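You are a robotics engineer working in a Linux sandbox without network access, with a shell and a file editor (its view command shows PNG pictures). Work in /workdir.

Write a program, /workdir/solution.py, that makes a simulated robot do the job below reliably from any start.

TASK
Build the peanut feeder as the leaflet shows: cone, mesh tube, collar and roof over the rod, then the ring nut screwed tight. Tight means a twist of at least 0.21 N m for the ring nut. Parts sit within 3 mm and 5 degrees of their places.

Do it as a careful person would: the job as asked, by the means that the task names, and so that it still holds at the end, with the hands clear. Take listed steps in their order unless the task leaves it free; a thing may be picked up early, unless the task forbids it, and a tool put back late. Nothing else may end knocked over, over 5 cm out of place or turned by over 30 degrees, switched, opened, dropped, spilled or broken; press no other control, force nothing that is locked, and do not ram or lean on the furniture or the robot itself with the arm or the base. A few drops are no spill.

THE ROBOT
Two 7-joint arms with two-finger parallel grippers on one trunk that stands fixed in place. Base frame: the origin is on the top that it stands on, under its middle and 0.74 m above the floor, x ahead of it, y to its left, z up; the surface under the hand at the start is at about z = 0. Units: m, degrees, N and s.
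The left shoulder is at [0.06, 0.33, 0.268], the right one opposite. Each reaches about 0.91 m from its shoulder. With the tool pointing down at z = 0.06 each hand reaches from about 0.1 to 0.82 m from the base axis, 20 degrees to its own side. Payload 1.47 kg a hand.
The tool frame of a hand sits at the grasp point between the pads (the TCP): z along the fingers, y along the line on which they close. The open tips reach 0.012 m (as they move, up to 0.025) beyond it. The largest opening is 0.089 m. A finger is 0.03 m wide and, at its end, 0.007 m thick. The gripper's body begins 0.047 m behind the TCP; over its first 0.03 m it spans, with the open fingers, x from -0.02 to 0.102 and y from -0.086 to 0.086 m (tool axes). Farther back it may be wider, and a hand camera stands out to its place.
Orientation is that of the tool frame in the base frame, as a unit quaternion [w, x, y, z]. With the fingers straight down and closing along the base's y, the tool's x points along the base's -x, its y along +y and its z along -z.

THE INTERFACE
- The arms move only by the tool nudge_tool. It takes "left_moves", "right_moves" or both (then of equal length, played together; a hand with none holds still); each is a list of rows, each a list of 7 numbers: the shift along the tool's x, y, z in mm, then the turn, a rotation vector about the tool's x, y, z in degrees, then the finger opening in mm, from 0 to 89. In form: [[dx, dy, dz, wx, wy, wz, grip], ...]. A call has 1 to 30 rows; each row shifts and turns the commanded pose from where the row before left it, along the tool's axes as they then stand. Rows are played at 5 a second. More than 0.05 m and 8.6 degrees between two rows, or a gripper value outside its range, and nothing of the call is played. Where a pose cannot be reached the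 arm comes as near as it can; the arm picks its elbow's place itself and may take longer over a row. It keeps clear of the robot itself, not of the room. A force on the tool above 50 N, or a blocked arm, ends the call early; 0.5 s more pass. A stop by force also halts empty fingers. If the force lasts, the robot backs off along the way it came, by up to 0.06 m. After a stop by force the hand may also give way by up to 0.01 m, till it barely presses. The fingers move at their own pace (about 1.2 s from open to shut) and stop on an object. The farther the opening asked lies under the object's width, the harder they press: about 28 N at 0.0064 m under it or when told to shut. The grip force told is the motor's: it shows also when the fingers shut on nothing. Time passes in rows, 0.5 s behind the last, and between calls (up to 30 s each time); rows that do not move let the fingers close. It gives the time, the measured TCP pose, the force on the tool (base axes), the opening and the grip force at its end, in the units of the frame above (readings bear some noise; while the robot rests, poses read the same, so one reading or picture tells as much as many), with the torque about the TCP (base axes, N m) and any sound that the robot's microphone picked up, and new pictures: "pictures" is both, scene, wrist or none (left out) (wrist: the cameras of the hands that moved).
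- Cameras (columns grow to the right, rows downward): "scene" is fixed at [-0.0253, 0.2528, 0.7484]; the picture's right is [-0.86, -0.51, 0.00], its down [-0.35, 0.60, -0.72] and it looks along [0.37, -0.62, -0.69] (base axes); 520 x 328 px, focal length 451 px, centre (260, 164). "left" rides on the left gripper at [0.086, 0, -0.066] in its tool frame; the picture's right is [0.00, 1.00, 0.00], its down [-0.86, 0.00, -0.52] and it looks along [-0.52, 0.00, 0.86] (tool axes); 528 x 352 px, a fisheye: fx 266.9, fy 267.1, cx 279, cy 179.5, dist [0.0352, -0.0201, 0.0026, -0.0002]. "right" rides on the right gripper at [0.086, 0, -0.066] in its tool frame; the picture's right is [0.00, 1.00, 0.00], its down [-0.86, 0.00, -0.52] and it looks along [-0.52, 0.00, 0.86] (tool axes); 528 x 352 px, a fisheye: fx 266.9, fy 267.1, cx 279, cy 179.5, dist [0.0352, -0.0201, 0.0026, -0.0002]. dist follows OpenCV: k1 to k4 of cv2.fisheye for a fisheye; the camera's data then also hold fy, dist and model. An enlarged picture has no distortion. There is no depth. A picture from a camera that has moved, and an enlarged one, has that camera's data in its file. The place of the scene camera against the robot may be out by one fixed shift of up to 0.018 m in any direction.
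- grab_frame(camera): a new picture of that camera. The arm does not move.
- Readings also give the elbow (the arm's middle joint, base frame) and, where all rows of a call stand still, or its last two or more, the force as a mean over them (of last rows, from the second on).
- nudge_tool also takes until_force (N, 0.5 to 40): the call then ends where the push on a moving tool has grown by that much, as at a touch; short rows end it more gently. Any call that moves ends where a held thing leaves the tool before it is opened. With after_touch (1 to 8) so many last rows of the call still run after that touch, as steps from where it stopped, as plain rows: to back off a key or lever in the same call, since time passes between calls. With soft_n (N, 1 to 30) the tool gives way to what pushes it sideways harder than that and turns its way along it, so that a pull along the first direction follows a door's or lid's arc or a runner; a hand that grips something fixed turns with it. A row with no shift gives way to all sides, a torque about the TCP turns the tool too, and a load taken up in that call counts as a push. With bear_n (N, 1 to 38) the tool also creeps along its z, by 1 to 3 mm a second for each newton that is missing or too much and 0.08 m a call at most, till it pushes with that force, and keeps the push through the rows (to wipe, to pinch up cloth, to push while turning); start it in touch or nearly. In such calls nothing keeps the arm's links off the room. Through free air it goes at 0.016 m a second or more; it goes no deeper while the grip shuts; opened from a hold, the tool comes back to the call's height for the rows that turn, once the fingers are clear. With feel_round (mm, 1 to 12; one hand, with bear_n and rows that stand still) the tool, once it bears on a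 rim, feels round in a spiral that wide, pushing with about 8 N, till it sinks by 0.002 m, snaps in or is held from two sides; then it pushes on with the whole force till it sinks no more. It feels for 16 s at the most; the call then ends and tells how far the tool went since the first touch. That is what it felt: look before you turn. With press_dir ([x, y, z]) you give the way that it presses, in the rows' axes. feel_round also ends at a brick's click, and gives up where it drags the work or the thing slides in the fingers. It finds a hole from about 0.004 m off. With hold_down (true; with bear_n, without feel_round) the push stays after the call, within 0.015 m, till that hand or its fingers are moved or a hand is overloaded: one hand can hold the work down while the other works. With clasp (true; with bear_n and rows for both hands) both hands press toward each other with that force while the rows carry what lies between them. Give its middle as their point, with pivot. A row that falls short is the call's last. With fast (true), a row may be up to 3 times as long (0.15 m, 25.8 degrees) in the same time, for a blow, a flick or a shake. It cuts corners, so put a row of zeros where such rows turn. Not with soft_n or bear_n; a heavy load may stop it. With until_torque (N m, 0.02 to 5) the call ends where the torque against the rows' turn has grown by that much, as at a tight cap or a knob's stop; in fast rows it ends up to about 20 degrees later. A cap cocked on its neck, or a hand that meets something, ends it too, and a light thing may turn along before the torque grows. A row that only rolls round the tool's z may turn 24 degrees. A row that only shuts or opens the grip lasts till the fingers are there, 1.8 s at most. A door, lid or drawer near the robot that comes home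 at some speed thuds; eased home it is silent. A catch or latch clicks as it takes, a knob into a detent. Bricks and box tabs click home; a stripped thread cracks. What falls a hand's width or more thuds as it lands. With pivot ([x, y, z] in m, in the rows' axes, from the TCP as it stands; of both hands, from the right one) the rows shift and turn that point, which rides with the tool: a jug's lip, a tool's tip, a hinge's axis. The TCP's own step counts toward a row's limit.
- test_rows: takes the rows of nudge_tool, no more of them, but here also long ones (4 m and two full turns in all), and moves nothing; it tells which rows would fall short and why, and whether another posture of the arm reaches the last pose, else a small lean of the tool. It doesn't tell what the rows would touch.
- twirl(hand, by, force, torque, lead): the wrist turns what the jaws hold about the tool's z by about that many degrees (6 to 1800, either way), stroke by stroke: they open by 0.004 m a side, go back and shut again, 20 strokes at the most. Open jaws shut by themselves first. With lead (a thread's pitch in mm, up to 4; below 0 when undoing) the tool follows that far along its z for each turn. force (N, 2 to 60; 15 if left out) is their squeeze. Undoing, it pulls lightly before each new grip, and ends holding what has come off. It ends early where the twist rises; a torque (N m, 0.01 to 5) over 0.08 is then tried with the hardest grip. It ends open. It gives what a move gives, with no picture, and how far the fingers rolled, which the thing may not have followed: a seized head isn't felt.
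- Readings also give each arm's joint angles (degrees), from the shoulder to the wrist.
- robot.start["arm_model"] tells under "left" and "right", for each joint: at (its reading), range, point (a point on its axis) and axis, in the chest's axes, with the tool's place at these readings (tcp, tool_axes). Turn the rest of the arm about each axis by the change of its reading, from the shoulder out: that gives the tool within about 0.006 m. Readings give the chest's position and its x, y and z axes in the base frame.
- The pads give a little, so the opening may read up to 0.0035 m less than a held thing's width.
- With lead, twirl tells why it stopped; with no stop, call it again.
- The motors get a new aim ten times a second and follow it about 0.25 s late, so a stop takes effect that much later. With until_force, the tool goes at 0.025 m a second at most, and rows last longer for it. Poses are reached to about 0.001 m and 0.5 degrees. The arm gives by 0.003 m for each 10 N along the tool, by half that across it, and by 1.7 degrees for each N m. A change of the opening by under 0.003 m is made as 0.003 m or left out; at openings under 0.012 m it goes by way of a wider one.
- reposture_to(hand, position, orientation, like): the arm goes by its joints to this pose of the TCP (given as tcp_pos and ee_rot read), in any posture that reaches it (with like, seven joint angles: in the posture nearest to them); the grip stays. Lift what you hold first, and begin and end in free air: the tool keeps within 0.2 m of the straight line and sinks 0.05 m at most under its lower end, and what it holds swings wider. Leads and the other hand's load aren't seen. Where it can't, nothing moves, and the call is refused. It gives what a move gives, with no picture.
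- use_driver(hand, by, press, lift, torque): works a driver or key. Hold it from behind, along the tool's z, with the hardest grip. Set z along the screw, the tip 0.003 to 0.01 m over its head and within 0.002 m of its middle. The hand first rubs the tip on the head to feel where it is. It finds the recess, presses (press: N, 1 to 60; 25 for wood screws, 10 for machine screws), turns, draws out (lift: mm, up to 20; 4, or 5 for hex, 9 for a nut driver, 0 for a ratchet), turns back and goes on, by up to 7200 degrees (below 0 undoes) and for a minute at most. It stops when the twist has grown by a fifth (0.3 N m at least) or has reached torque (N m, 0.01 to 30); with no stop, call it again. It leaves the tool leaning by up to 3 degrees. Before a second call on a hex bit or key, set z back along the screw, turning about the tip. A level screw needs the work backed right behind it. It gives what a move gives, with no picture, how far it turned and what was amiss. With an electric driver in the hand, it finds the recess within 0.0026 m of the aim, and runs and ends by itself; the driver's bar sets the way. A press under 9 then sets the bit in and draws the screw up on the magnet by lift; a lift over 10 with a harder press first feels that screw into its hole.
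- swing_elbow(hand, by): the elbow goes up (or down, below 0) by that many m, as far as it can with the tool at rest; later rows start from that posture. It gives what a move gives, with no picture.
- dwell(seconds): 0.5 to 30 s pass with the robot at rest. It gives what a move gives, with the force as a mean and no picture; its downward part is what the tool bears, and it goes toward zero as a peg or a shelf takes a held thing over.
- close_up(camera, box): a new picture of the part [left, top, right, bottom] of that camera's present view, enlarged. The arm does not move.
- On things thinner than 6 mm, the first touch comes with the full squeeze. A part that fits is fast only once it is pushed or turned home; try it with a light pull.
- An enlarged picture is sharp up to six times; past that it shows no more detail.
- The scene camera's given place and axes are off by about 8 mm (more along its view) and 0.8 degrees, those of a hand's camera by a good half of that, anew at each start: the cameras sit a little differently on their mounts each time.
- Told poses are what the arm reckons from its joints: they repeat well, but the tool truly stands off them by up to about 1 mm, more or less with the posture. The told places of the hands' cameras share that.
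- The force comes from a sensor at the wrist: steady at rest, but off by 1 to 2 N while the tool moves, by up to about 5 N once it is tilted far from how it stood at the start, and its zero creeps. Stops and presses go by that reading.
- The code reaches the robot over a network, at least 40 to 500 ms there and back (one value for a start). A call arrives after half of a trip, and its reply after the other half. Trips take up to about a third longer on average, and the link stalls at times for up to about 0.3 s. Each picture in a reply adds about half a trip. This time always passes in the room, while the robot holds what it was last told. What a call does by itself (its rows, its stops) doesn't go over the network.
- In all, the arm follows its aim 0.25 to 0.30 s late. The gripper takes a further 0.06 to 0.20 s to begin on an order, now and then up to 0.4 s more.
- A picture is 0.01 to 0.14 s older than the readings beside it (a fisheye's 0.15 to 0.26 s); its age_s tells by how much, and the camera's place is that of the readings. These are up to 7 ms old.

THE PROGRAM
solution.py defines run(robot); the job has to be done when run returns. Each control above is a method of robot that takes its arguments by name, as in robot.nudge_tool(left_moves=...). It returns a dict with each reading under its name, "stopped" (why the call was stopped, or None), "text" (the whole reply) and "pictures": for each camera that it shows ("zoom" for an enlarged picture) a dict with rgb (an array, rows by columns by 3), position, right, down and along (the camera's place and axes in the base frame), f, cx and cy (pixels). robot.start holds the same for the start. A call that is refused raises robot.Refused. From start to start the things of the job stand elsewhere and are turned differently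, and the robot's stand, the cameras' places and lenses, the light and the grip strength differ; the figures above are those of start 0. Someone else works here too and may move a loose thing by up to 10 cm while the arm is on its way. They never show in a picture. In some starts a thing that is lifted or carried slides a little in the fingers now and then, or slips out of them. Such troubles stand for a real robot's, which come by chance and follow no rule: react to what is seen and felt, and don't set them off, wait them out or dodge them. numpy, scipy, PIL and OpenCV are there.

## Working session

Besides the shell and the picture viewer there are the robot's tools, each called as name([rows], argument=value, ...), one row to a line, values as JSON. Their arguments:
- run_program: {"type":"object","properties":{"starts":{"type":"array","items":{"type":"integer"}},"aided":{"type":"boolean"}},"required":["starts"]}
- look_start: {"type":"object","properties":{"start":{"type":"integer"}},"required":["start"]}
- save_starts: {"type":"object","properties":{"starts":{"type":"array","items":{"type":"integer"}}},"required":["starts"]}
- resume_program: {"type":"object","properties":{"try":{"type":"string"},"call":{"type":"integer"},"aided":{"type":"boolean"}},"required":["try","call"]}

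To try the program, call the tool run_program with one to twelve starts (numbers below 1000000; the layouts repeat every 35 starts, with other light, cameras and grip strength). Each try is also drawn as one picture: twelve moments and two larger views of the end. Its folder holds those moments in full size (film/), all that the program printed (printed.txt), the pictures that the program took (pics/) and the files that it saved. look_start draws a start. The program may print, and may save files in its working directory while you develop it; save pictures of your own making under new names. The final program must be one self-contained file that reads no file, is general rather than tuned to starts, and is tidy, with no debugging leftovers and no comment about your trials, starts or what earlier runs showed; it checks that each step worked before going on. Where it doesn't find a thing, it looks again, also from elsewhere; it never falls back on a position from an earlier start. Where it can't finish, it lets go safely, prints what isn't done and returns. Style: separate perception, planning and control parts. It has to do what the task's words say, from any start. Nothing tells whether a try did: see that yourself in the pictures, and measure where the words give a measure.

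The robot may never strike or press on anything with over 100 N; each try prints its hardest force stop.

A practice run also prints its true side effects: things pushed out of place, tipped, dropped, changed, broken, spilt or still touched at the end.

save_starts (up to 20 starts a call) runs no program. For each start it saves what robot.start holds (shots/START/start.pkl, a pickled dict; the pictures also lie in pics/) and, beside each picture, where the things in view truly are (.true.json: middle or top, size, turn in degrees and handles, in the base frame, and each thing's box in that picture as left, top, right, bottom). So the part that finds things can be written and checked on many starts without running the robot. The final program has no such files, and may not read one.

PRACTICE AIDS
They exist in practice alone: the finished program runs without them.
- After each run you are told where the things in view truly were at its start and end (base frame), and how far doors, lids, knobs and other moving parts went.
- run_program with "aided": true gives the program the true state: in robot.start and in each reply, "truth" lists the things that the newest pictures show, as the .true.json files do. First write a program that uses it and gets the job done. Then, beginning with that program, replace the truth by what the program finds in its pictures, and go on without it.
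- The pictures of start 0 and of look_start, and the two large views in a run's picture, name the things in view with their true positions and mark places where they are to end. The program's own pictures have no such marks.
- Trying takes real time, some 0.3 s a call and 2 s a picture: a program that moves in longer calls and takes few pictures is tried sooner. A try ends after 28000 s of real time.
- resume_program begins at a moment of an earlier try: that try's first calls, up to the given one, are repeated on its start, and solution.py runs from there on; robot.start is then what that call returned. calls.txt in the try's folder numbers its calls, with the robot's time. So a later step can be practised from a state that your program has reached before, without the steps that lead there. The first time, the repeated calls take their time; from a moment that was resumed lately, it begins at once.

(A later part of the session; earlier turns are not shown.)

```bash
cd /workdir && cat src/77_scout* src/80_moves*
```

```text
class Scout:
    """Keeps the room's record of the parts up to date, from where the hand stands."""

    def __init__(self, eyes, room):
        self.eyes, self.hand, self.room = eyes, eyes.hand, room
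        self.close_ups = {}

    def held(self):
        load = self.hand.held
        return [(load.shape, self.hand.frame @ load.seat)] if load else []

    def standing(self, shape, place, doubt):
        """A thing on the table, free to slide and turn, and to tip if it may have fallen."""
        if shape in self.room.upset:
            return Thing([(shape, -shape.height / 2)], place @ Frame(shape.middle), (doubt, doubt, 0.001, 4, 4, 12))
        turns = (1, 1, 15) if shape is NUT else (0.3, 0.3, 0.01)
        place = Frame(place.p * [1, 1, 0]) if shape is DISH else place
        return Thing(self.room.layers(shape), place, (doubt, doubt, 0.0007, *turns),
                     measured=(DISH, ROD, ROOF) if shape is DISH else None)

    def confirm(self, shape, place, doubt=0.006, anyhow=False):
        """Measure a thing in a close-up, if it is about at `place`, turned as there or `anyhow`."""
        picture = self.eyes.close_up(self.standing(shape, place, doubt).bodies(), doubt + (0.016 if anyhow else 0.004))
        places = tumbled(picture, shape, place.outer(shape.middle)) if anyhow else [place]
        others = self.room.bodies(without=shape) + self.held()
        thing = max((self.standing(shape, place, doubt) for place in places),
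                    key=lambda guess: self.eyes.fit([guess], [picture], doubt, others).score)
        place = thing.bodies()[0][1]
        found = thing.matches and (shape is not TUBE or shows_mesh(picture, place))
        if found:
            self.room.places[shape], self.close_ups[shape] = place, picture
        return found

    def check(self, shape, doubt=0.006):
        """Measure a thing whose place is known again, and return that."""
        place, upset = self.room.places[shape], shape in self.room.upset
        if not (self.confirm(shape, place, doubt) or upset and self.confirm(shape, place, doubt, anyhow=True)):
            self.room.lose(shape)
            raise Lost(f"the {shape.name} is not where it was")
        return self.room.places[shape]

    def look(self):
        """Take a picture, and find in it the parts that are missing or have been moved."""
        picture = self.eyes.picture()
        for shape, place in self.held():
            picture.cover(place.outer(shape.skin(0.002)))
        away = [shape for shape, _ in self.room.stack[1:] + self.held()]
        for shape in (s for s in (DISH, CONE, COLLAR, ROOF, TUBE, NUT) if s not in away):
            layers, spots = self.room.layers(shape), self.room.spots_for(shape)
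            known, upset = self.room.places.get(shape), shape in self.room.upset
            if known:
                if known.outer(shape.middle)[2] > shape.reach + 0.005:
                    continue
                gaps = np.linalg.norm(spots - known.outer(shape.middle) * [1, 1, 0], axis=1)
                if next(spot(picture, layers, spots[gaps < 0.012], [round(known.tilt)], upset), [0])[0] > 0.3:
                    continue
                spots = spots[(gaps > 0.012) & (gaps < 0.14)]
            for score, place in itertools.islice(spot(picture, layers, spots, shape.rests[:None if upset else 1], upset), 4):
                if score < (0.55 if known and shape is not TUBE else 0.4) or self.confirm(shape, place, anyhow=upset):
                    break
        return picture

    def calibrate(self, pictures, places):
        """Correct the camera's mount from close-ups of the dish from several sides, and its place in each."""
        dish = Thing(self.room.stack, Frame(np.mean(places, axis=0) * [1, 1, 0]), (0.02, 0.02, 0.0003, 0.05, 0.05, 0.01))
        shifts = [dish.place.p - place + picture.camera.p - (picture.told @ self.eyes.mount).p
                  for picture, place in zip(pictures, places)]
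        fit = self.eyes.fit([dish], pictures, 0.006, self.room.bodies(without=DISH), shifts)
        if not dish.matches:
            return False
        self.eyes.mount, self.eyes.certainty = fit.new_mount, fit.new_certainty
        for shape, picture in self.close_ups.items():
            old_camera, place = picture.camera, self.room.places[shape]
            new_camera = picture.told @ self.eyes.mount
            ray = new_camera.R @ old_camera.inner(place.p)
            thing = self.standing(shape, Frame(new_camera.p + ray * (place.p[2] - new_camera.p[2]) / ray[2], place.R), 0.004)
            self.eyes.fit([thing], [picture], 0.003)
            self.room.places[shape] = thing.place
        return True

    def measure_in_hand(self, picture):
        """The held part as a fitted thing; it may have slid or swung between the pads."""
        load, frame = self.hand.held, self.hand.frame
        gripped = frame @ load.seat @ Frame(load.shape.hold * UP)
        sideways = 3 if load.shape is NUT else 1
        for drops, swings in (((0, 0.005, 0.01, 0.015), (-4, 4)), ((0, 0.006), range(-120, 121, 12))):
            guesses = [Thing([(load.shape, -load.shape.hold)], Frame(gripped.p - drop * UP, turn(swing * frame.R[:, 1]) @ gripped.R),
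                             (0.003, 0.0005, 0.003, sideways, 4, sideways), frame.R)
                       for drop in drops for swing in swings]
            best = max(guesses, key=lambda guess: self.eyes.fit([guess], [picture], 0.006).score)
            if best.matches:
                return best
        raise Trouble(f"the {load.shape.name} does not show in the hand as it should")

    def measure_over_rod(self):
        """Measure how the held part sits in the hand, and where the rod is."""
        load = self.hand.held
        picture = self.eyes.close_up(self.held(), 0.035)
        part, feeder = self.measure_in_hand(picture), self.standing(DISH, self.room.places[DISH], 0.002)
        self.eyes.fit([part, feeder], [picture], 0.005)
        load.seat = self.hand.frame.inverse() @ part.bodies()[0][1]
        if feeder.match < 0.25:
            raise Trouble("the rod does not show where it should")
        self.room.places[DISH] = feeder.place

    def measure_on_feeder(self, part, height):
        """The place of a part that should be on the rod, or None if it does not show there."""
        feeder = self.standing(DISH, self.room.places[DISH], 0.004)
        feeder.layers = [layer for layer in feeder.layers if layer[0] is not part]
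        seated, loose = [(part, feeder.place @ Frame(height * UP))], self.room.bodies(without=DISH)
        picture = self.eyes.close_up(seated + feeder.bodies(), 0.008)
        self.eyes.fit([feeder], [picture], 0.006, seated + loose)
        if feeder.matches:
            self.room.places[DISH] = feeder.place
        top = Thing([(part, 0.0)], self.room.places[DISH] @ Frame(height * UP),
                    (0.004, 0.004, 0.0015, 2, 2, 15 if part is NUT else 0.01))
        if part is NUT:
            picture = self.eyes.close_up(top.bodies(), 0.01)
            top.place = best_turned(picture, part, top.place)
        self.eyes.fit([top], [picture], 0.005, feeder.bodies()[1:] + loose)
        return top.place if top.match > 0.3 else None


class Mover:
    """The working hand's skills. Each checks its outcome and raises Trouble if that is wrong."""

    def __init__(self, hand, planner, scout):
        self.hand, self.planner, self.scout, self.room = hand, planner, scout, planner.room
        self.grip = None

    def check_hold(self):
        hand = self.hand
        if hand.held and hand.opening < max(hand.held.opening - 0.006, hand.held.opening / 2):
            raise Lost(f"the {self.release().name} slipped out of the fingers")

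    def go(self, pose, **options):
        """A straight move in free air."""
        stopped = self.hand.line(pose, **options)
        self.check_hold()
        if stopped or not self.hand.is_at(pose):
            raise Trouble(f"the hand did not get through ({stopped or 'fell short'})")

    def at_rod(self, point):
        return DISH in self.room.places and np.linalg.norm((point - self.room.places[DISH].p)[:2]) < 0.03

    def rise(self):
        """Leave the table or the feeder upward."""
        hand = self.hand
        missing = self.planner.passing_height(hand.load, hand.pose) - hand.pose[2]
        if missing < 0.005:
            return
        if self.at_rod(hand.frame.outer(hand.held.seat.p if hand.held else [0, 0, 0.02])):
            corners = [raised(hand.pose, missing)]
        else:
            corners = self.planner.way_up(hand.q, hand.pose, hand.load)
        hand.follow(hand.steps(corners, shift=0.02))
        self.check_hold()

    def travel(self, stretches, costs, touching=()):
        """Go to the beginning of the best stretch that can be reached, and return its number."""
        hand, costs = self.hand, costs.copy()
        for _ in range(3):
            self.rise()
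            route = self.planner.route(hand.q, hand.pose, stretches, costs, hand.load, touching)
            if route.postures is None:
                stopped = hand.follow(hand.steps(route.corners))
            else:
                stopped = hand.go_by_joints(route.postures)
            self.check_hold()
            if not stopped and hand.is_at(route.stretch[0]):
                hand.pose[3] = route.stretch[0, 3] + wrap(hand.pose[3] - route.stretch[0, 3])
                if self.planner.is_open(hand.q, route.stretch, hand.load, touching):
                    return route.number
            costs[route.number] += TIGHT
        raise Trouble("the arm does not get where it should")

    def view(self, point, yaw, lean, distance, above_axis=20):
        """Put the camera where it sees a point, as nearly in the wished way as there is room for."""
        self.travel(*viewpoints(self.planner, self.scout.eyes.in_hand, self.hand.load, point, yaw, lean, distance, above_axis))

    def view_feeder(self, yaw, lean):
        self.view(self.room.places[DISH].outer(self.room.stack[-1][1] / 2 * UP), yaw, lean, 0.33)

    def hover_over(self, part):
        """Go above a part, making sure that nothing has been moved meanwhile, and return the grip to use."""
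        for _ in range(3):
            grips, stretches, costs = grip_choices(self.planner, part)
            self.rise()
            self.hand.asked_opening = grips[np.argmin(costs)].opening
            number = self.travel(stretches, costs, [part])
            before = dict(self.room.places)
            self.scout.look()
            if all(place is before.get(shape) for shape, place in self.room.places.items()):
                break
        return grips[number]

    def pick(self, part):
        """Take a part and lift it."""
        hand, grip = self.hand, self.hover_over(part)
        hand.asked_opening = grip.opening
        self.go(drawn_back(grip.pose(self.room.places[part]), LAST_STRETCH), until_force=10)
        place = self.scout.check(part)
        pose = grip.pose(place)
        if abs(wrap(pose[3] - hand.pose[3])) > 20 or grip.firmness(place) < 0.15:
            raise Trouble(f"the {part.name} lies otherwise than it seemed")
        self.go(drawn_back(pose, 0.03))
        self.room.upset.add(part)
        try:
            self.reach_in(pose, grip.handle.width)
        finally:
            self.room.lose(part)
        hand.set_fingers(0)
        if not grip.caught(hand.opening):
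            hand.set_fingers(grip.opening)
            raise Lost(f"the fingers missed the {part.name}")
        hand.held, self.grip = Load(hand.opening, part, grip.squared(hand.frame.inverse() @ place)), grip
        self.rise()

    def reach_in(self, pose, width):
        """Bring the open fingers to a grip's pose; where that is close to the table, feel for the table first."""
        hand = self.hand
        if tool_frame(pose).outer(fingertips(width))[:, 2].min() < 0.002:
            self.go(raised(pose, 0.004), shift=0.005, until_force=8)
            if hand.line(raised(pose, -0.006), shift=0.001, until_force=3):
                pose = raised(pose, hand.frame.outer(fingertips(hand.opening))[:, 2].min() - 0.0004)
        else:
            self.go(pose, shift=0.005, until_force=8)
        hand.line(pose)

    def drag(self, part):
        """Put the shut fingertips lightly on a part that lies badly, and draw it toward a clearing."""
        hand, place = self.hand, self.room.places[part]
        self.rise()
        hand.asked_opening = 0.0
        stretches, costs = draggings(self.planner, part)
        _, above, touch, end = stretches[self.travel(stretches, costs, [part])]
        self.go(above, until_force=8)
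        self.room.upset.add(part)
        self.room.places[part] = place.shifted((end - touch)[:3] / 2)
        self.room.lose(part)
        if self.lower(raised(touch, 0.004 - tool_frame(touch).outer(fingertips(0))[0, 2]), 0.04, 3):
            hand.line(raised(hand.pose, -0.001))
        hand.line(hand.pose + end - touch, shift=0.008, until_force=10)
        self.rise()

    def lower(self, pose, careful, force):
        """Go straight down, slowly within the `careful` stretch at the end; returns whether it met something."""
        hand, stopped = self.hand, None
        if hand.pose[2] > pose[2] + careful + 0.002:
            stopped = hand.line(raised(pose, careful), shift=0.005, until_force=force)
        stopped = stopped or hand.line(pose, shift=0.0015, until_force=force)
        self.check_hold()
        return bool(stopped)

    def release(self):
        """Open the fingers; returns the part that they held."""
        hand, load = self.hand, self.hand.held
        hand.set_fingers(min(hand.opening + RELEASE, 0.089))
        hand.held = None
        self.room.lose(load.shape, hand.frame @ load.seat)
        return load.shape

    def lay_aside(self):
        """Set the held part down in a clearing, as nearly as it usually rests as the hand can turn it."""
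        stretches, costs = layings(self.planner, self.hand.held, self.grip, self.hand.frame.p)
        self.lower(raised(stretches[self.travel(stretches, costs), 1], -0.008), 0.02, 3)
        self.release()
        self.rise()

    def reaches_rod(self):
        return not self.grip.detour and threadings(self.planner, self.hand.held)[1].min() < DETOUR

    def thread(self):
        """Bring the held part down over the rod, and let go of it on its seat."""
        hand, part = self.hand, self.hand.held.shape
        stretches, costs = threadings(self.planner, hand.held)
        yaw, lean = stretches[np.argmin(costs), 0, 3:5]
        self.view_feeder(*((yaw, lean) if abs(lean) < 55 else (hand.pose[3], 0)))
        self.scout.look()
        self.scout.check(DISH)
        self.travel(*threadings(self.planner, hand.held), [DISH])

        self.go(self.over_rod(ROD.height + 0.03))
        for aside in (0, 0.0015, -0.0015):
            self.scout.measure_over_rod()
            way = [hand.pose, self.over_rod(part.seat + 0.02), self.over_rod(part.seat)]
            if np.abs(way[1] - hand.pose)[4:].max() > 10 or not self.planner.is_open(hand.q, way, hand.held, [DISH]):
                raise Trouble(f"the {part.name} has swung round in the fingers")
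            gap = self.lower_to_seat(aside)
            if abs(gap) < (0.002 if part is NUT else 0.003):
                self.release()
                return
            self.go(raised(hand.pose, 0.02))
        raise Trouble(f"the {part.name} stops {1000 * gap:+.1f} mm from its seat")

    def over_rod(self, height, aside=0.0):
        """The pose that holds the part upright with its foot at this height, on the rod's axis or a little aside."""
        hand, top = self.hand, self.room.places[DISH].outer(ROD.height * UP)
        foot = top + (height - ROD.height) * UP + aside * heading(hand.pose[3])
        return pose_with(hand.held.seat.p, foot, hand.pose[3], *hand.held.upright)

    def lower_to_seat(self, aside):
        """Line the held part up with the rod and lower it till it rests; returns how far above its seat that is."""
        hand, part = self.hand, self.hand.held.shape
        start = self.over_rod(min(hand.frame.outer(hand.held.seat.p)[2], ROD.height + 0.006), aside)
        self.go(start)
        hand.line(start)
        force, end = 4 if part is NUT else 7, self.over_rod(part.seat - 0.005, aside)
        tip = self.over_rod(ROD.height - 0.012, aside)
        met = end[2] < tip[2] < start[2] and part is not TUBE and self.lower(tip, 0.02, force)
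        if not met:
            self.lower(end, 0.024 if part is TUBE else 0.013, force)
        return hand.pose[2] - self.over_rod(part.seat)[2]

    def screw(self, ring):
        """Run the nut down in quarter turns and tighten it; returns the twist reached.

        The fingers take its ring by the faces and by the rim in turn; only the faces bear the last twist.
        """
        hand, base = self.hand, self.room.places[DISH].p[2]
        hand.asked_opening = CLEAR_OF_RING
        self.travel(*strokes(self.planner), [DISH])
        last = hand.pose[3] - STROKE
        yaw, snug = last + (bearing(ring.R[:, 0]) - last) % STROKE, False
        feeder, height = Frame(ring.p * [1, 1, 0] + base * UP), ring.p[2] - base
        self.go(screwing_pose(feeder, yaw, height + 0.04))
        for _ in range(int(THREAD_LENGTH / THREAD_PITCH + 3) * 4):
            self.go(screwing_pose(feeder, yaw, height), shift=0.01, until_force=8)
            idle_force, idle_twist = hand.force, hand.torque[2]
            hand.set_fingers(0)
            by_faces = hand.opening < RING_WIDTH / 2
            if abs(hand.opening - (RING_THICKNESS if by_faces else RING_WIDTH)) > 0.003:
                hand.set_fingers(CLEAR_OF_RING)
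                raise Trouble("the fingers missed the nut's ring")
            if not (by_faces and snug):
                stopped = hand.roll(yaw - last, 12, bear_n=5, **({"until_torque": 0.08} if by_faces else {}))
                snug |= bool(stopped) or hand.torque[2] - idle_twist > 0.07
            twist = self.tighten(last, idle_force, idle_twist) if by_faces and snug else 0.0
            hand.set_fingers(CLEAR_OF_RING)
            if twist >= TIGHT_TWIST:
                return twist
            height = max(height - (yaw - hand.pose[3]) / 360 * THREAD_PITCH, NUT.seat - THREAD_LENGTH)
            yaw = hand.pose[3]
            if yaw < last + 10:
                yaw += STROKE
                hand.roll(-STROKE, 23)
        raise Trouble("the nut does not get tight")

    def tighten(self, last_yaw, idle_force, idle_twist):
        """Turn the nut while pressing on it, so that the dish cannot spin along; returns the twist reached.

        The hand gives way sideways, so as not to drag the feeder.
        """
        hand, press, twists, shifts = self.hand, PRESS, [0.0, 0.0], []

        def bear(force, angle=0.0):
            shifts.append(3e-4 * (hand.force - idle_force) * [1, 1, 0])
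            hand.roll(angle, 2, shifts[-1], bear_n=force)

        for force in np.linspace(0, press, 6)[1:]:
            bear(force)
        while min(twists[-2:]) < TIGHT_TWIST and hand.pose[3] > last_yaw - 10 and len(twists) < 30:
            bear(press, 3 if twists[-1] < TIGHT_TWIST else 1)
            twists.append(hand.torque[2] - idle_twist)
            if twists[-1] > 0.15:
                press = min(press + 1.5, 36)
        for force in np.linspace(press, 1, 4)[1:]:
            hand.roll(0, 2, -np.sum(shifts, axis=0) / 3, bear_n=force)
        return min(twists[-2:])
```

```bash
cd /workdir && cat src/90_job* dev/dbg.py dev/build.sh dev/x1.py; cp -r src dev/src_028; bash dev/build.sh
```

```text
# ----------------------------------------------------------------------------------------------
# The job
# ----------------------------------------------------------------------------------------------

class Job:
    ATTEMPTS = 12

    def __init__(self, robot):
        self.robot = robot
        self.hand = Hand(robot, "right", ArmModel(robot.start, "right"))
        self.eyes = Eyes(robot, self.hand)
        self.room = Room(right_edge([self.eyes.first]), 0.6, [Leaflet(Frame(np.array([0.41, 0, 0])), 2.0)])
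        self.scout = Scout(self.eyes, self.room)
        self.mover = Mover(self.hand, Planner(self.hand.arm, self.room), self.scout)
        self.failures = 0

    def azimuth(self, point):
        return bearing(point - self.hand.arm.foot)

    def park_left_arm(self):
        left = Hand(self.robot, "left", ArmModel(self.robot.start, "left"))
        left.follow(left.steps([raised(left.pose, max(LEFT_PARKED[2] - 0.03 - left.pose[2], 0)), LEFT_PARKED]))

    def survey(self):
        """Look over the table for its bounds, the leaflets and the parts, and correct the camera's mount."""
        self.hand.asked_opening = IDLE_OPENING
        wall, pictures = self.room.right_wall, []
        for x, y, yaw in ((0.26, wall + 0.13, -90), (0.4, wall / 2 + 0.03, 0), (0.28, 0.0, 90)):
            self.mover.view(np.array([x, y, 0]), yaw, -31, 0.47, above_axis=5)
            pictures.append(self.scout.look())
        self.map_room(pictures)
        self.persist(self.calibrate, "measure the dish")
        for picture in pictures:
            picture.camera = picture.told @ self.eyes.mount
        self.map_room(pictures)

    def map_room(self, pictures):
        room = self.room
        room.bare = bare_table(pictures)
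        room.right_wall, room.front_wall = right_edge(pictures) or room.right_wall, front_edge(room.bare)
        room.leaflets = find_leaflets(pictures, room.front_wall)

    def calibrate(self):
        self.find(DISH)
        close_ups, places = [], []
        for side, lean in ((90, -30), (0, 0), (-90, 25)):
            self.mover.view_feeder(self.azimuth(self.room.places[DISH].p) + side, lean)
            places.append(self.scout.check(DISH, 0.014).p)
            close_ups.append(self.scout.close_ups[DISH])
        if not self.scout.calibrate(close_ups, places):
            raise Trouble("the views of the dish do not agree")

    def find(self, shape):
        """Look for a thing where it last was and then all over the table, unless its place is known."""
        points = [np.array([x, y, 0]) for x in (0.18, 0.42) for y in np.linspace(self.room.right_wall + 0.12, 0.08, 4)]
        if shape in self.room.last_seen:
            last = self.room.last_seen[shape]
            points = [last] + sorted(points, key=lambda point: np.linalg.norm(point - last))
        for side in (0, 80, -80):
            for point in points:
                if shape in self.room.places:
                    return
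                try:
                    self.mover.view(point, self.azimuth(point) + side, 0, 0.38)
                    self.scout.look()
                except NoWay:
                    continue
            if shape is not DISH:
                self.room.upset.add(shape)
        if shape not in self.room.places:
            raise GiveUp(f"the {shape.name} is nowhere to be seen")

    def persist(self, step, purpose):
        """Repeat a step till it reports no trouble."""
        for self.failures in range(self.ATTEMPTS):
            try:
                return step()
            except Trouble as trouble:
                print(f"Trying again to {purpose}: {trouble}.")
        raise GiveUp(f"could not {purpose}")

    def fetch(self, part):
        """Get a part into the hand, in a grip with which it can go over the rod.

        One that cannot be gripped where it lies, or has failed to be again and again, is drawn to another place.
        """
        awkward = self.failures % 4 == 3 and part in self.room.upset
        for _ in range(5):
            self.find(part)
            try:
                if not awkward:
                    self.mover.pick(part)
            except NoWay:
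                awkward = True
            if awkward:
                awkward = False
                self.mover.drag(part)
            elif self.mover.reaches_rod():
                return
            else:
                self.mover.lay_aside()
        raise Trouble(f"no grip on the {part.name} reaches the rod")

    def inspect(self, part, height):
        """Look at a part on the feeder, from more than one side if need be; returns its place if it sits right."""
        self.find(DISH)
        for side in (0, 70, -140):
            self.mover.view_feeder(self.hand.pose[3] + side, 10 if part is NUT else -5)
            place = self.scout.measure_on_feeder(part, height)
            if place:
                x, y, z = self.room.places[DISH].inner(place.outer(part.middle)) - part.middle
                if np.hypot(x, y) < 0.005 and -0.006 < z - height < 0.004 and place.tilt < 5:
                    return place
        self.room.stack.pop()
        if not place:
            raise Lost(f"the {part.name} does not show on the feeder")
        self.room.places[part] = place
        raise Trouble(f"the {part.name} sits askew")

    def add(self, part):
        """Put a part on the feeder and see that it sits right."""
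        if self.room.stack[-1][0] is not part:
            self.put_on(part)
        self.inspect(part, part.seat)

    def put_on(self, part):
        """Bring a part over the rod; one that slipped from the fingers there may well be on it."""
        self.find(DISH)
        if self.hand.held and (self.failures % 2 == 0 or not self.mover.reaches_rod()):
            self.mover.lay_aside()
        try:
            if not self.hand.held:
                self.fetch(part)
            self.mover.thread()
        except Trouble:
            if self.hand.held or part in self.room.places or not self.mover.at_rod(self.room.last_seen[part]):
                raise
        self.room.stack.append((part, part.seat))

    def tighten(self):
        """Screw the nut down and see that it has gone all the way; returns the twist reached."""
        if self.room.stack[-1][0] is not NUT:
            self.put_on(NUT)
        ring = self.inspect(NUT, NUT.seat - THREAD_LENGTH / 2)
        twist = self.mover.screw(ring)
        self.inspect(NUT, NUT.seat - THREAD_LENGTH)
        return twist

    def work(self, to_do):
        self.park_left_arm()
        self.survey()
        for part in PARTS:
            self.find(part)
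        for part in PARTS:
            self.persist(lambda: self.add(part), to_do[0])
            to_do.pop(0)
        twist = self.persist(self.tighten, to_do[0])
        to_do.pop(0)
        print(f"The feeder is built; the nut was tightened with {twist:.2f} N m.")

    def leave(self):
        """Put down whatever is held and take the hand clear."""
        try:
            if self.hand.held:
                self.mover.lay_aside()
            self.mover.rise()
            self.hand.line(raised(self.hand.pose, 0.05))
        except (Trouble, self.robot.Refused) as trouble:
            print(f"The hand could not leave as planned: {trouble}.")


def run(robot):
    job = Job(robot)
    to_do = [f"put on the {part.name}" for part in PARTS] + ["tighten the nut"]
    try:
        job.work(to_do)
    except Exception as reason:
        print(f"Stopped: {reason}. Not done: {', '.join(to_do)}.")
    job.leave()


# ---------------- dev wrapper: logs calls, fits and plans to files
import pickle, time, os, traceback, sys
np.set_printoptions(precision=4,suppress=True,linewidth=200)
_NAMES={'feeder dish':DISH,'feeder cone':CONE,'mesh tube':TUBE,'tube collar':COLLAR,'feeder roof':ROOF,'ring nut':NUT}
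_L=dict(log=[],txt=[],truth={},fits=[],t0=time.process_time())
def _say(*a): _L['txt'].append('[%d] '%(len(_L['log'])-1)+' '.join(str(x) for x in a))
def _mm(v): return np.round(1000*np.array(v),1).tolist()
class _Logged:
    def __init__(s,robot): s._r=robot; s.start=robot.start; s.Refused=robot.Refused; _L['log'].append(('start',{},robot.start))
    def __getattr__(s,name):
        def call(**kw):
            r=getattr(s._r,name)(**kw); _L['log'].append((name,kw,r))
            if r.get('truth'): _L['truth']={_NAMES[t['name']]:t for t in r['truth'] if t['name'] in _NAMES}
            if 'right_tcp_pos' in r and name not in('grab_frame','close_up'):
                f=sys._getframe(1); who=[]
                while f and len(who)<3:
                    if f.f_code.co_name not in('send','follow','line','w','call'): who.append(f.f_code.co_name)
                    f=f.f_back
                rows=kw.get('right_moves') or kw.get('left_moves') or []
                snd=[l[:80] for l in r['text'].split('\n') if 'sound' in l.lower() or 'heard' in l.lower()]
                _say('  ',name[:5],'<'.join(who),len(rows),{k:v for k,v in kw.items() if k in('until_force','bear_n','until_torque','feel_round')} or '','t',r['time'],'p',_mm(r['right_tcp_pos']),'F',r['right_contact_force'],'Tz',r['right_ft_torque'][2],'w',_mm(r['right_grip_width']),(r['stopped'] or '')[:150],snd or '')
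            return r
        return call
def _terr(shape,place):
    t=_L['truth'].get(shape)
    if not t: return ''
    c=place.outer((0.079 if shape is DISH else .0195 if shape is NUT else shape.height/2)*UP)
    return 'err %s tilt %.1f/%s'%(_mm(c-t['centre']),place.tilt,t['tilt'])+(' yaw %.0f/%s'%(bearing(place.R[:,0]),t['yaw']) if shape is NUT else '')
def _wrap(cls,name,after):
    f=getattr(cls,name)
    def w(s,*a,**k):
        r=f(s,*a,**k); after(s,r,*a,**k); return r
    setattr(cls,name,w)
_f0=Eyes.fit
def _fit(s,things,pictures,reach,obstacles=(),shifts=()):
    who=sys._getframe(1).f_code.co_name; F=lambda f:(f.p.copy(),f.R.copy())
    rec=dict(idx=len(_L['log'])-1,who=who,things=[([(a.name,h) for a,h in t.layers],F(t.place),t.doubt,t.axes,t.measured and [m.name for m in t.measured]) for t in things],
      pics=[(p._idx,np.packbits(p.free>.5)) for p in pictures],reach=reach,obs=[(a.name,F(f)) for a,f in obstacles],mount=F(s.mount),cert=s.certainty,wood=s.wood)
    rec["shifts"]=shifts; r=_f0(s,things,pictures,reach,obstacles,shifts); rec['out']=[(F(t.place),t.match) for t in things]; _L['fits'].append(rec)
    for t in things if who not in('<lambda>',) or sys._getframe(2).f_code.co_name=='confirm' else ():
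        sh,pl=t.bodies()[0]; _say('fit',who,sh.name,_mm(pl.p),'match %.2f'%t.match,_terr(sh,pl))
    if who=='calibrate' and len(pictures)>1: _say('mount',_mm(r.new_mount.p),Rotation.from_matrix(r.new_mount.R).as_rotvec(degrees=True).round(2),'sd',(np.sqrt(np.diag(np.linalg.inv(r.new_certainty)))*np.repeat([1000,57.3],3)).round(2))
    return r
Eyes.fit=_fit
_wrap(Eyes,'develop',lambda s,r,*a:setattr(r,'_idx',len(_L['log'])-1))
def _route(s,r,q,start,stretches,costs,load,touching=()):
    n=r.number; _L['q']=r.postures[-1] if r.corners is None else s.play(q,np.vstack([start,r.corners])[None],load)[0][0]
    _say('route to',(r.stretch[0]*[1000,1000,1000,1,1,1]).round().tolist(),'cost %.1f min %.1f total %.1f'%(costs[n],costs.min(),r.cost),'JOINTS %s'%np.degrees(np.vstack([q,r.postures])).round().astype(int).tolist() if r.corners is None else '','cpu %.0f'%(time.process_time()-_L['t0']))
_wrap(Planner,'route',_route)
_wrap(Mover,'travel',lambda s,r,*a,**k:_say('arrived; joint miss %.0f'%np.degrees(np.abs(s.hand.q-_L['q']).max()),np.degrees(s.hand.q).round()))
_wrap(Job,'map_room',lambda s,r,*a:_say('room',round(s.room.right_wall,3),round(s.room.front_wall,3),[(l.foot.p[:2].round(3).tolist(),round(bearing(l.foot.R[:,0]))) for l in s.room.leaflets]))
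_print=print
def print(*a): _say('PRINT',*a); _print(*a)
_run=run
def run(robot):
    try: _run(_Logged(robot))
    except Exception: _say(traceback.format_exc()); _print(traceback.format_exc()[-400:])
    finally:
        _say('cpu %.0f'%(time.process_time()-_L['t0']))
        pickle.dump(_L['log'],open('log.pkl','wb')); pickle.dump(_L['fits'],open('fits.pkl','wb')); open('dbg.txt','w').write('\n'.join(_L['txt'])+'\n')
_r1=Planner.route
def _r2(s,q,start,stretches,costs,load,touching=()):
    try: return _r1(s,q,start,stretches,costs,load,touching)
    except NoWay:
        _say('NOWAY from',start.round(3),np.degrees(q).round(),'min cost %.1f'%costs.min(),stretches[costs.argmin(),0].round(3))
        r=s.room; F=lambda f:(f.p,f.R)
        _L.setdefault('noway',[]).append(dict(q=q,start=start,stretches=stretches,costs=costs,load=(load.opening,load.shape and load.shape.name,load.seat and F(load.seat)),touching=[t.name for t in touching],
          walls=(r.right_wall,r.front_wall),leaflets=[(F(l.foot),l.half_width) for l in r.leaflets],bare=r.bare,places={k.name:F(v) for k,v in r.places.items()},stack=[(a.name,h) for a,h in r.stack]))
        pickle.dump(_L['noway'][:6],open('noway.pkl','wb')); raise
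Planner.route=_r2
#!/bin/bash
# build.sh [final|extra.py]
cd /workdir
if [ "$1" = final ]; then cat src/*.py > solution.py; else cat src/*.py dev/dbg.py $1 > solution.py; fi
python3 -c "import solution"; python3 -m pyflakes solution.py 2>/dev/null | head
def _run(robot):
    h=Hand(robot,'right',ArmModel(robot.start,'right')); h.asked_opening=0.0; p0=h.frame.p.copy()
    def show(tag):
        t={x['name']:x for x in h.reply['truth']}
        _print(tag,_mm(h.frame.p-p0),'F',h.force.tolist(),'T',h.torque.tolist(),'yaw %.1f'%h.pose[3],'tilt %.1f'%angle_between(h.frame.R[:,2],-UP),t['feeder dish']['centre'][:2],t['feeder dish']['yaw'],t['ring nut']['yaw'])
    show('start')
    h.roll(0,1,bear_n=25); show('bear')
    h.roll(0,1); show('plain')
    h.roll(0,1); show('plain')
    h.roll(0,1,bear_n=25); show('bear')
    h.roll(0,1,bear_n=25); show('bear')
    for k in range(3):
        d=(p0-h.frame.p)*[1,1,0]@h.frame.R*1000
        h.send([[d[0],d[1],0,0,0,0,0],[0]*7],bear_n=25); show('back')
    h.roll(0,1,bear_n=2); show('light')
```

run_program(starts=[22,29,34,12], aided=true)

```text
start 22: the program ran to its end; ended at 712 s after 271 calls; force stops 0; side effects: none; picture: runs/028_start22/film.png
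truly, at the start (base frame, m): feeder dish middle [0.188, -0.229, 0.079], turned 88.0 degrees; feeder cone middle [0.146, 0.026, 0.017], turned 166.0 degrees; mesh tube middle [0.23, -0.018, 0.055], turned 65.0 degrees; tube collar middle [0.42, -0.115, 0.012], turned 1.0 degrees; feeder roof middle [0.386, -0.282, 0.018], turned 1.0 degrees; ring nut middle [0.165, -0.382, 0.007], turned -149.0 degrees; peanut feeder leaflet middle [0.599, -0.05, 0.133], turned -90.0 degrees
truly, at the end (base frame, m): feeder dish middle [0.189, -0.23, 0.079], turned 88.0 degrees; feeder cone middle [0.19, -0.229, 0.021], turned 36.0 degrees; mesh tube middle [0.19, -0.23, 0.059], turned 79.0 degrees; tube collar middle [0.19, -0.229, 0.118], turned -25.0 degrees; feeder roof middle [0.19, -0.229, 0.132], turned -165.0 degrees; ring nut middle [0.146, -0.379, 0.007], turned -179.0 degrees; bending jig leaflet middle [0.589, 0.5, 0.133], turned -90.0 degrees; bending pin middle [0.265, 0.608, 0.028], turned -90.0 degrees
Trying again to put on the ring nut: no grip on the ring nut reaches the rod.
Trying again to put on the ring nut: no grip on the ring nut reaches the rod.
Trying again to put on the ring nut: no room for the arm.
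Trying again to put on the ring nut: no room for the arm.
Trying again to put on the ring nut: no room for the arm.
Trying again to put on the ring nut: no room for the arm.
Trying again to put on the ring nut: no room for the arm.
Trying again to put on the ring nut: no room for the arm.
Trying again to put on the ring nut: no room for the arm.
Trying again to put on the ring nut: no room for the arm.
Trying again to put on the ring nut: no room for the arm.
Trying again to put on the ring nut: no room for the arm.
Stopped: could not put on the ring nut. Not done: put on the ring nut, tighten the nut.

start 29: the program ran to its end; ended at 519 s after 206 calls; force stops 0; side effects: none; picture: runs/028_start29/film.png
truly, at the start (base frame, m): feeder dish middle [0.433, -0.102, 0.079], turned -100.0 degrees; feeder cone middle [0.214, 0.003, 0.017], turned -72.0 degrees; mesh tube middle [0.473, 0.037, 0.055], turned 86.0 degrees; tube collar middle [0.218, -0.108, 0.012], turned -107.0 degrees; feeder roof middle [0.335, -0.314, 0.018], turned 81.0 degrees; ring nut middle [0.205, -0.309, 0.007], turned -150.0 degrees; peanut feeder leaflet middle [0.638, -0.144, 0.133], turned -91.0 degrees
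truly, at the end (base frame, m): feeder dish middle [0.433, -0.102, 0.079], turned -100.0 degrees; feeder cone middle [0.433, -0.102, 0.021], turned 157.0 degrees; mesh tube middle [0.433, -0.102, 0.059], turned 71.0 degrees; tube collar middle [0.433, -0.101, 0.118], turned -33.0 degrees; feeder roof middle [0.434, -0.102, 0.132], turned -159.0 degrees; ring nut middle [0.205, -0.309, 0.007], turned -150.0 degrees; bending pin middle [0.315, 0.558, 0.028], turned -90.0 degrees; bending jig leaflet middle [0.639, 0.45, 0.133], turned -90.0 degrees; brass roller middle [0.385, 0.586, 0.028], turned -90.0 degrees; brass roller middle [0.45, 0.586, 0.028], turned -90.0 degrees; bending pin middle [0.315, 0.608, 0.028], turned -90.0 degrees
Trying again to put on the ring nut: the hand did not get through (fell short).
Trying again to put on the ring nut: the hand did not get through (fell short).
Trying again to put on the ring nut: the hand did not get through (fell short).
Trying again to put on the ring nut: the hand did not get through (fell short).
Trying again to put on the ring nut: the hand did not get through (fell short).
Trying again to put on the ring nut: the hand did not get through (fell short).
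Trying again to put on the ring nut: the hand did not get through (fell short).
Trying again to put on the ring nut: the hand did not get through (fell short).
Trying again to put on the ring nut: the hand did not get through (fell short).
Trying again to put on the ring nut: the hand did not get through (fell short).
Trying again to put on the ring nut: the hand did not get through (fell short).
Trying again to put on the ring nut: the hand did not get through (fell short).
Stopped: could not put on the ring nut. Not done: put on the ring nut, tighten the nut.

start 34: the program ran to its end; ended at 698 s after 327 calls; force stops 0; side effects: none; picture: runs/028_start34/film.png
truly, at the start (base frame, m): feeder dish middle [0.243, -0.356, 0.079], turned 160.0 degrees; feeder cone middle [0.269, -0.147, 0.017], turned 93.0 degrees; mesh tube middle [0.093, -0.161, 0.055], turned 109.0 degrees; tube collar middle [0.367, -0.515, 0.012], turned 102.0 degrees; feeder roof middle [0.243, -0.553, 0.018], turned -19.0 degrees; ring nut middle [0.433, -0.598, 0.007], turned 119.0 degrees; peanut feeder leaflet middle [0.568, -0.221, 0.133], turned -94.0 degrees
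truly, at the end (base frame, m): feeder dish middle [0.244, -0.357, 0.079], turned 116.0 degrees; feeder cone middle [0.244, -0.357, 0.021], turned 21.0 degrees; mesh tube middle [0.244, -0.356, 0.059], turned -58.0 degrees; tube collar middle [0.244, -0.357, 0.118], turned 44.0 degrees; feeder roof middle [0.245, -0.356, 0.132], turned -123.0 degrees; ring nut middle [0.244, -0.357, 0.17], turned -100.0 degrees; bending jig leaflet middle [0.589, 0.35, 0.133], turned -90.0 degrees; bending pin middle [0.265, 0.458, 0.028], turned -90.0 degrees; brass roller middle [0.335, 0.486, 0.028], turned -90.0 degrees; brass roller middle [0.4, 0.486, 0.028], turned -90.0 degrees; wire guide middle [0.31, 0.605, 0.025], turned -90.0 degrees; bow former middle [0.385, 0.61, 0.028], turned -90.0 degrees
Trying again to put on the mesh tube: the mesh tube is not where it was.
The feeder is built; the nut was tightened with 0.33 N m.

start 12: the program ran to its end; ended at 661 s after 329 calls; force stops 0; side effects: none; picture: runs/028_start12/film.png
truly, at the start (base frame, m): feeder dish middle [0.295, -0.16, 0.079], turned -155.0 degrees; feeder cone middle [0.534, 0.125, 0.017], turned 123.0 degrees; mesh tube middle [0.222, -0.002, 0.055], turned -141.0 degrees; tube collar middle [0.241, -0.404, 0.012], turned -36.0 degrees; feeder roof middle [0.373, -0.375, 0.018], turned 85.0 degrees; ring nut middle [0.223, -0.316, 0.007], turned -114.0 degrees; peanut feeder leaflet middle [0.564, -0.159, 0.133], turned -87.0 degrees
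truly, at the end (base frame, m): feeder dish middle [0.296, -0.158, 0.079], turned 165.0 degrees; feeder cone middle [0.296, -0.157, 0.021], turned -155.0 degrees; mesh tube middle [0.296, -0.158, 0.059], turned 107.0 degrees; tube collar middle [0.296, -0.158, 0.118], turned -118.0 degrees; feeder roof middle [0.296, -0.158, 0.132], turned -44.0 degrees; ring nut middle [0.296, -0.158, 0.17], turned -65.0 degrees; peanut feeder leaflet middle [0.564, -0.159, 0.133], turned -87.0 degrees; bending pin middle [0.315, 0.558, 0.028], turned -90.0 degrees; bending jig leaflet middle [0.639, 0.45, 0.133], turned -90.0 degrees; brass roller middle [0.385, 0.586, 0.028], turned -90.0 degrees; brass roller middle [0.45, 0.586, 0.028], turned -90.0 degrees; bending pin middle [0.315, 0.608, 0.028], turned -90.0 degrees
Trying again to put on the cone: the cone is not where it was.
Trying again to put on the mesh tube: the mesh tube slipped out of the fingers.
Trying again to put on the ring nut: the ring nut slipped out of the fingers.
The feeder is built; the nut was tightened with 0.37 N m.
```

```bash
cd /workdir && cat dev/sh.sh; grep -n "" runs/028_start29/dbg.txt | grep -v "fit <lambda>" | sed -n '/\[17[0-9]\]/,$p' | cut -c1-260 | head -70
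```

```text
#!/bin/bash
# sh.sh RUN from to : compact dbg
d=/workdir/runs/$1
awk -F'[][]' -v a=${2:-0} -v b=${3:-9999} '($2+0>=a && $2+0<=b) || $0 !~ /^\[/' $d/dbg.txt | grep -v -E "arrived; joint miss [0-3] |nudge travel.*w [0-9.]+ +$" | sed -E "s/ +/ /g; s/'until_force': /uf/; s/stopped in row ([0-9]+) \(right hand\): /STOP\1 /; s/<<lambda>//; s/nudge //; s/, /,/g; s/the force on the tool changed by as much as asked.*/touch/" | cut -c1-${4:-170}
234:[170]    nudge travel<hover_over<pick 5  t 412.6 p [118.9, -158.8, 194.7] F [0.3, -0.4, 0.0] Tz 0.01 w 42.8  
235:[170] arrived; joint miss 1 [125. -23. -28. 146. -22. 100. -11.]
236:[172]    nudge go<pick<fetch 7 {'until_force': 10} t 421.3 p [179.6, -266.2, 64.3] F [0.5, -0.1, 0.0] Tz -0.01 w 42.8  
238:[174]    nudge go<pick<fetch 1  t 423.4 p [179.6, -266.2, 64.3] F [0.5, -0.3, 0.1] Tz -0.01 w 42.8  
239:[174] PRINT Trying again to put on the ring nut: the hand did not get through (fell short).
240:[175]    nudge rise<hover_over<pick 9  t 429.1 p [144.4, -202.6, 195.9] F [-0.1, -0.4, -0.1] Tz 0.05 w 42.8  
241:[175] route to [119.0, -159.0, 196.0, 120.0, 45.0, 0.0] cost 8.8 min 8.8 total 11.6  cpu 68
242:[176]    nudge travel<hover_over<pick 5  t 431.1 p [117.8, -158.7, 195.5] F [0.3, -0.4, -0.3] Tz 0.02 w 42.8  
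243:[176] arrived; joint miss 1 [125. -23. -27. 146. -22. 100. -11.]
244:[178]    nudge go<pick<fetch 7 {'until_force': 10} t 439.9 p [180.7, -267.8, 64.0] F [0.1, -0.1, -0.1] Tz 0.02 w 42.8  
246:[180]    nudge go<pick<fetch 1  t 441.8 p [180.7, -267.6, 64.1] F [0.3, 0.1, 0.1] Tz -0.01 w 42.8  
247:[180] PRINT Trying again to put on the ring nut: the hand did not get through (fell short).
248:[181]    nudge rise<hover_over<pick 9  t 447.4 p [144.2, -204.1, 195.4] F [0.3, 0.1, 0.1] Tz 0.0 w 42.8  
249:[181] route to [119.0, -159.0, 196.0, 120.0, 45.0, 0.0] cost 8.9 min 8.9 total 11.8  cpu 71
250:[182]    nudge travel<hover_over<pick 5  t 449.4 p [119.1, -158.5, 196.6] F [0.3, -0.2, -0.1] Tz 0.01 w 42.8  
251:[182] arrived; joint miss 0 [124. -23. -27. 146. -22. 100. -11.]
252:[184]    nudge go<pick<fetch 7 {'until_force': 10} t 458.3 p [180.2, -267.1, 64.2] F [0.2, -0.2, 0.0] Tz 0.02 w 42.8  
254:[186]    nudge go<pick<fetch 1  t 460.0 p [180.3, -266.8, 64.3] F [-0.1, -0.2, -0.1] Tz 0.05 w 42.8  
255:[186] PRINT Trying again to put on the ring nut: the hand did not get through (fell short).
256:[187]    nudge rise<hover_over<pick 9  t 465.7 p [143.4, -203.9, 196.1] F [0.3, -0.2, 0.2] Tz 0.0 w 42.8  
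257:[187] route to [119.0, -159.0, 196.0, 120.0, 45.0, 0.0] cost 8.9 min 8.9 total 11.8  cpu 74
258:[188]    nudge travel<hover_over<pick 5  t 467.8 p [119.6, -158.3, 194.8] F [0.3, -0.3, -0.1] Tz 0.01 w 42.8  
259:[188] arrived; joint miss 1 [124. -23. -27. 146. -22.  99. -11.]
260:[190]    nudge go<pick<fetch 7 {'until_force': 10} t 476.6 p [180.6, -267.6, 64.7] F [0.5, 0.0, -0.3] Tz -0.03 w 42.8  
262:[192]    nudge go<pick<fetch 1  t 478.4 p [180.3, -267.5, 64.5] F [0.3, -0.2, -0.3] Tz 0.01 w 42.8  
263:[192] PRINT Trying again to put on the ring nut: the hand did not get through (fell short).
264:[193]    nudge rise<hover_over<pick 9  t 483.8 p [144.5, -204.1, 195.7] F [0.2, -0.1, -0.2] Tz 0.02 w 42.8  
265:[193] route to [119.0, -159.0, 196.0, 120.0, 45.0, 0.0] cost 8.9 min 8.9 total 11.8  cpu 77
266:[194]    nudge travel<hover_over<pick 5  t 485.9 p [119.2, -158.5, 195.5] F [0.2, -0.3, 0.0] Tz 0.02 w 42.8  
267:[194] arrived; joint miss 1 [122. -23. -25. 146. -22.  99. -12.]
268:[196]    nudge go<pick<fetch 7 {'until_force': 10} t 495.4 p [180.0, -267.7, 64.1] F [0.4, -0.2, -0.2] Tz 0.0 w 42.8  
270:[198]    nudge go<pick<fetch 1  t 497.2 p [179.9, -267.5, 64.2] F [0.4, -0.1, -0.3] Tz 0.0 w 42.8  
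271:[198] PRINT Trying again to put on the ring nut: the hand did not get through (fell short).
272:[199]    nudge rise<hover_over<pick 9  t 502.5 p [143.9, -203.6, 195.3] F [0.4, -0.2, -0.3] Tz 0.0 w 42.8  
273:[199] route to [119.0, -159.0, 196.0, 120.0, 45.0, 0.0] cost 8.9 min 8.9 total 11.5  cpu 80
274:[200]    nudge travel<hover_over<pick 5  t 504.5 p [118.6, -158.4, 195.5] F [0.1, -0.3, -0.1] Tz 0.02 w 42.8  
275:[200] arrived; joint miss 0 [152. -34. -52. 145. -29. 106.   1.]
276:[202]    nudge go<pick<fetch 7 {'until_force': 10} t 513.4 p [181.3, -266.8, 63.8] F [0.3, 0.0, 0.2] Tz 0.0 w 42.8  
278:[204]    nudge go<pick<fetch 1  t 515.2 p [181.3, -266.6, 63.8] F [0.4, -0.1, 0.2] Tz 0.01 w 42.8  
279:[204] PRINT Trying again to put on the ring nut: the hand did not get through (fell short).
280:[204] PRINT Stopped: could not put on the ring nut. Not done: put on the ring nut, tighten the nut.
281:[205]    nudge rise<leave<run 9  t 517.9 p [143.9, -203.3, 195.8] F [0.3, -0.1, 0.1] Tz 0.01 w 42.8  
282:[206]    nudge leave<run<run 2  t 519.3 p [144.0, -203.0, 245.8] F [0.3, -0.5, -0.4] Tz 0.02 w 42.8  
283:[206] cpu 80
```

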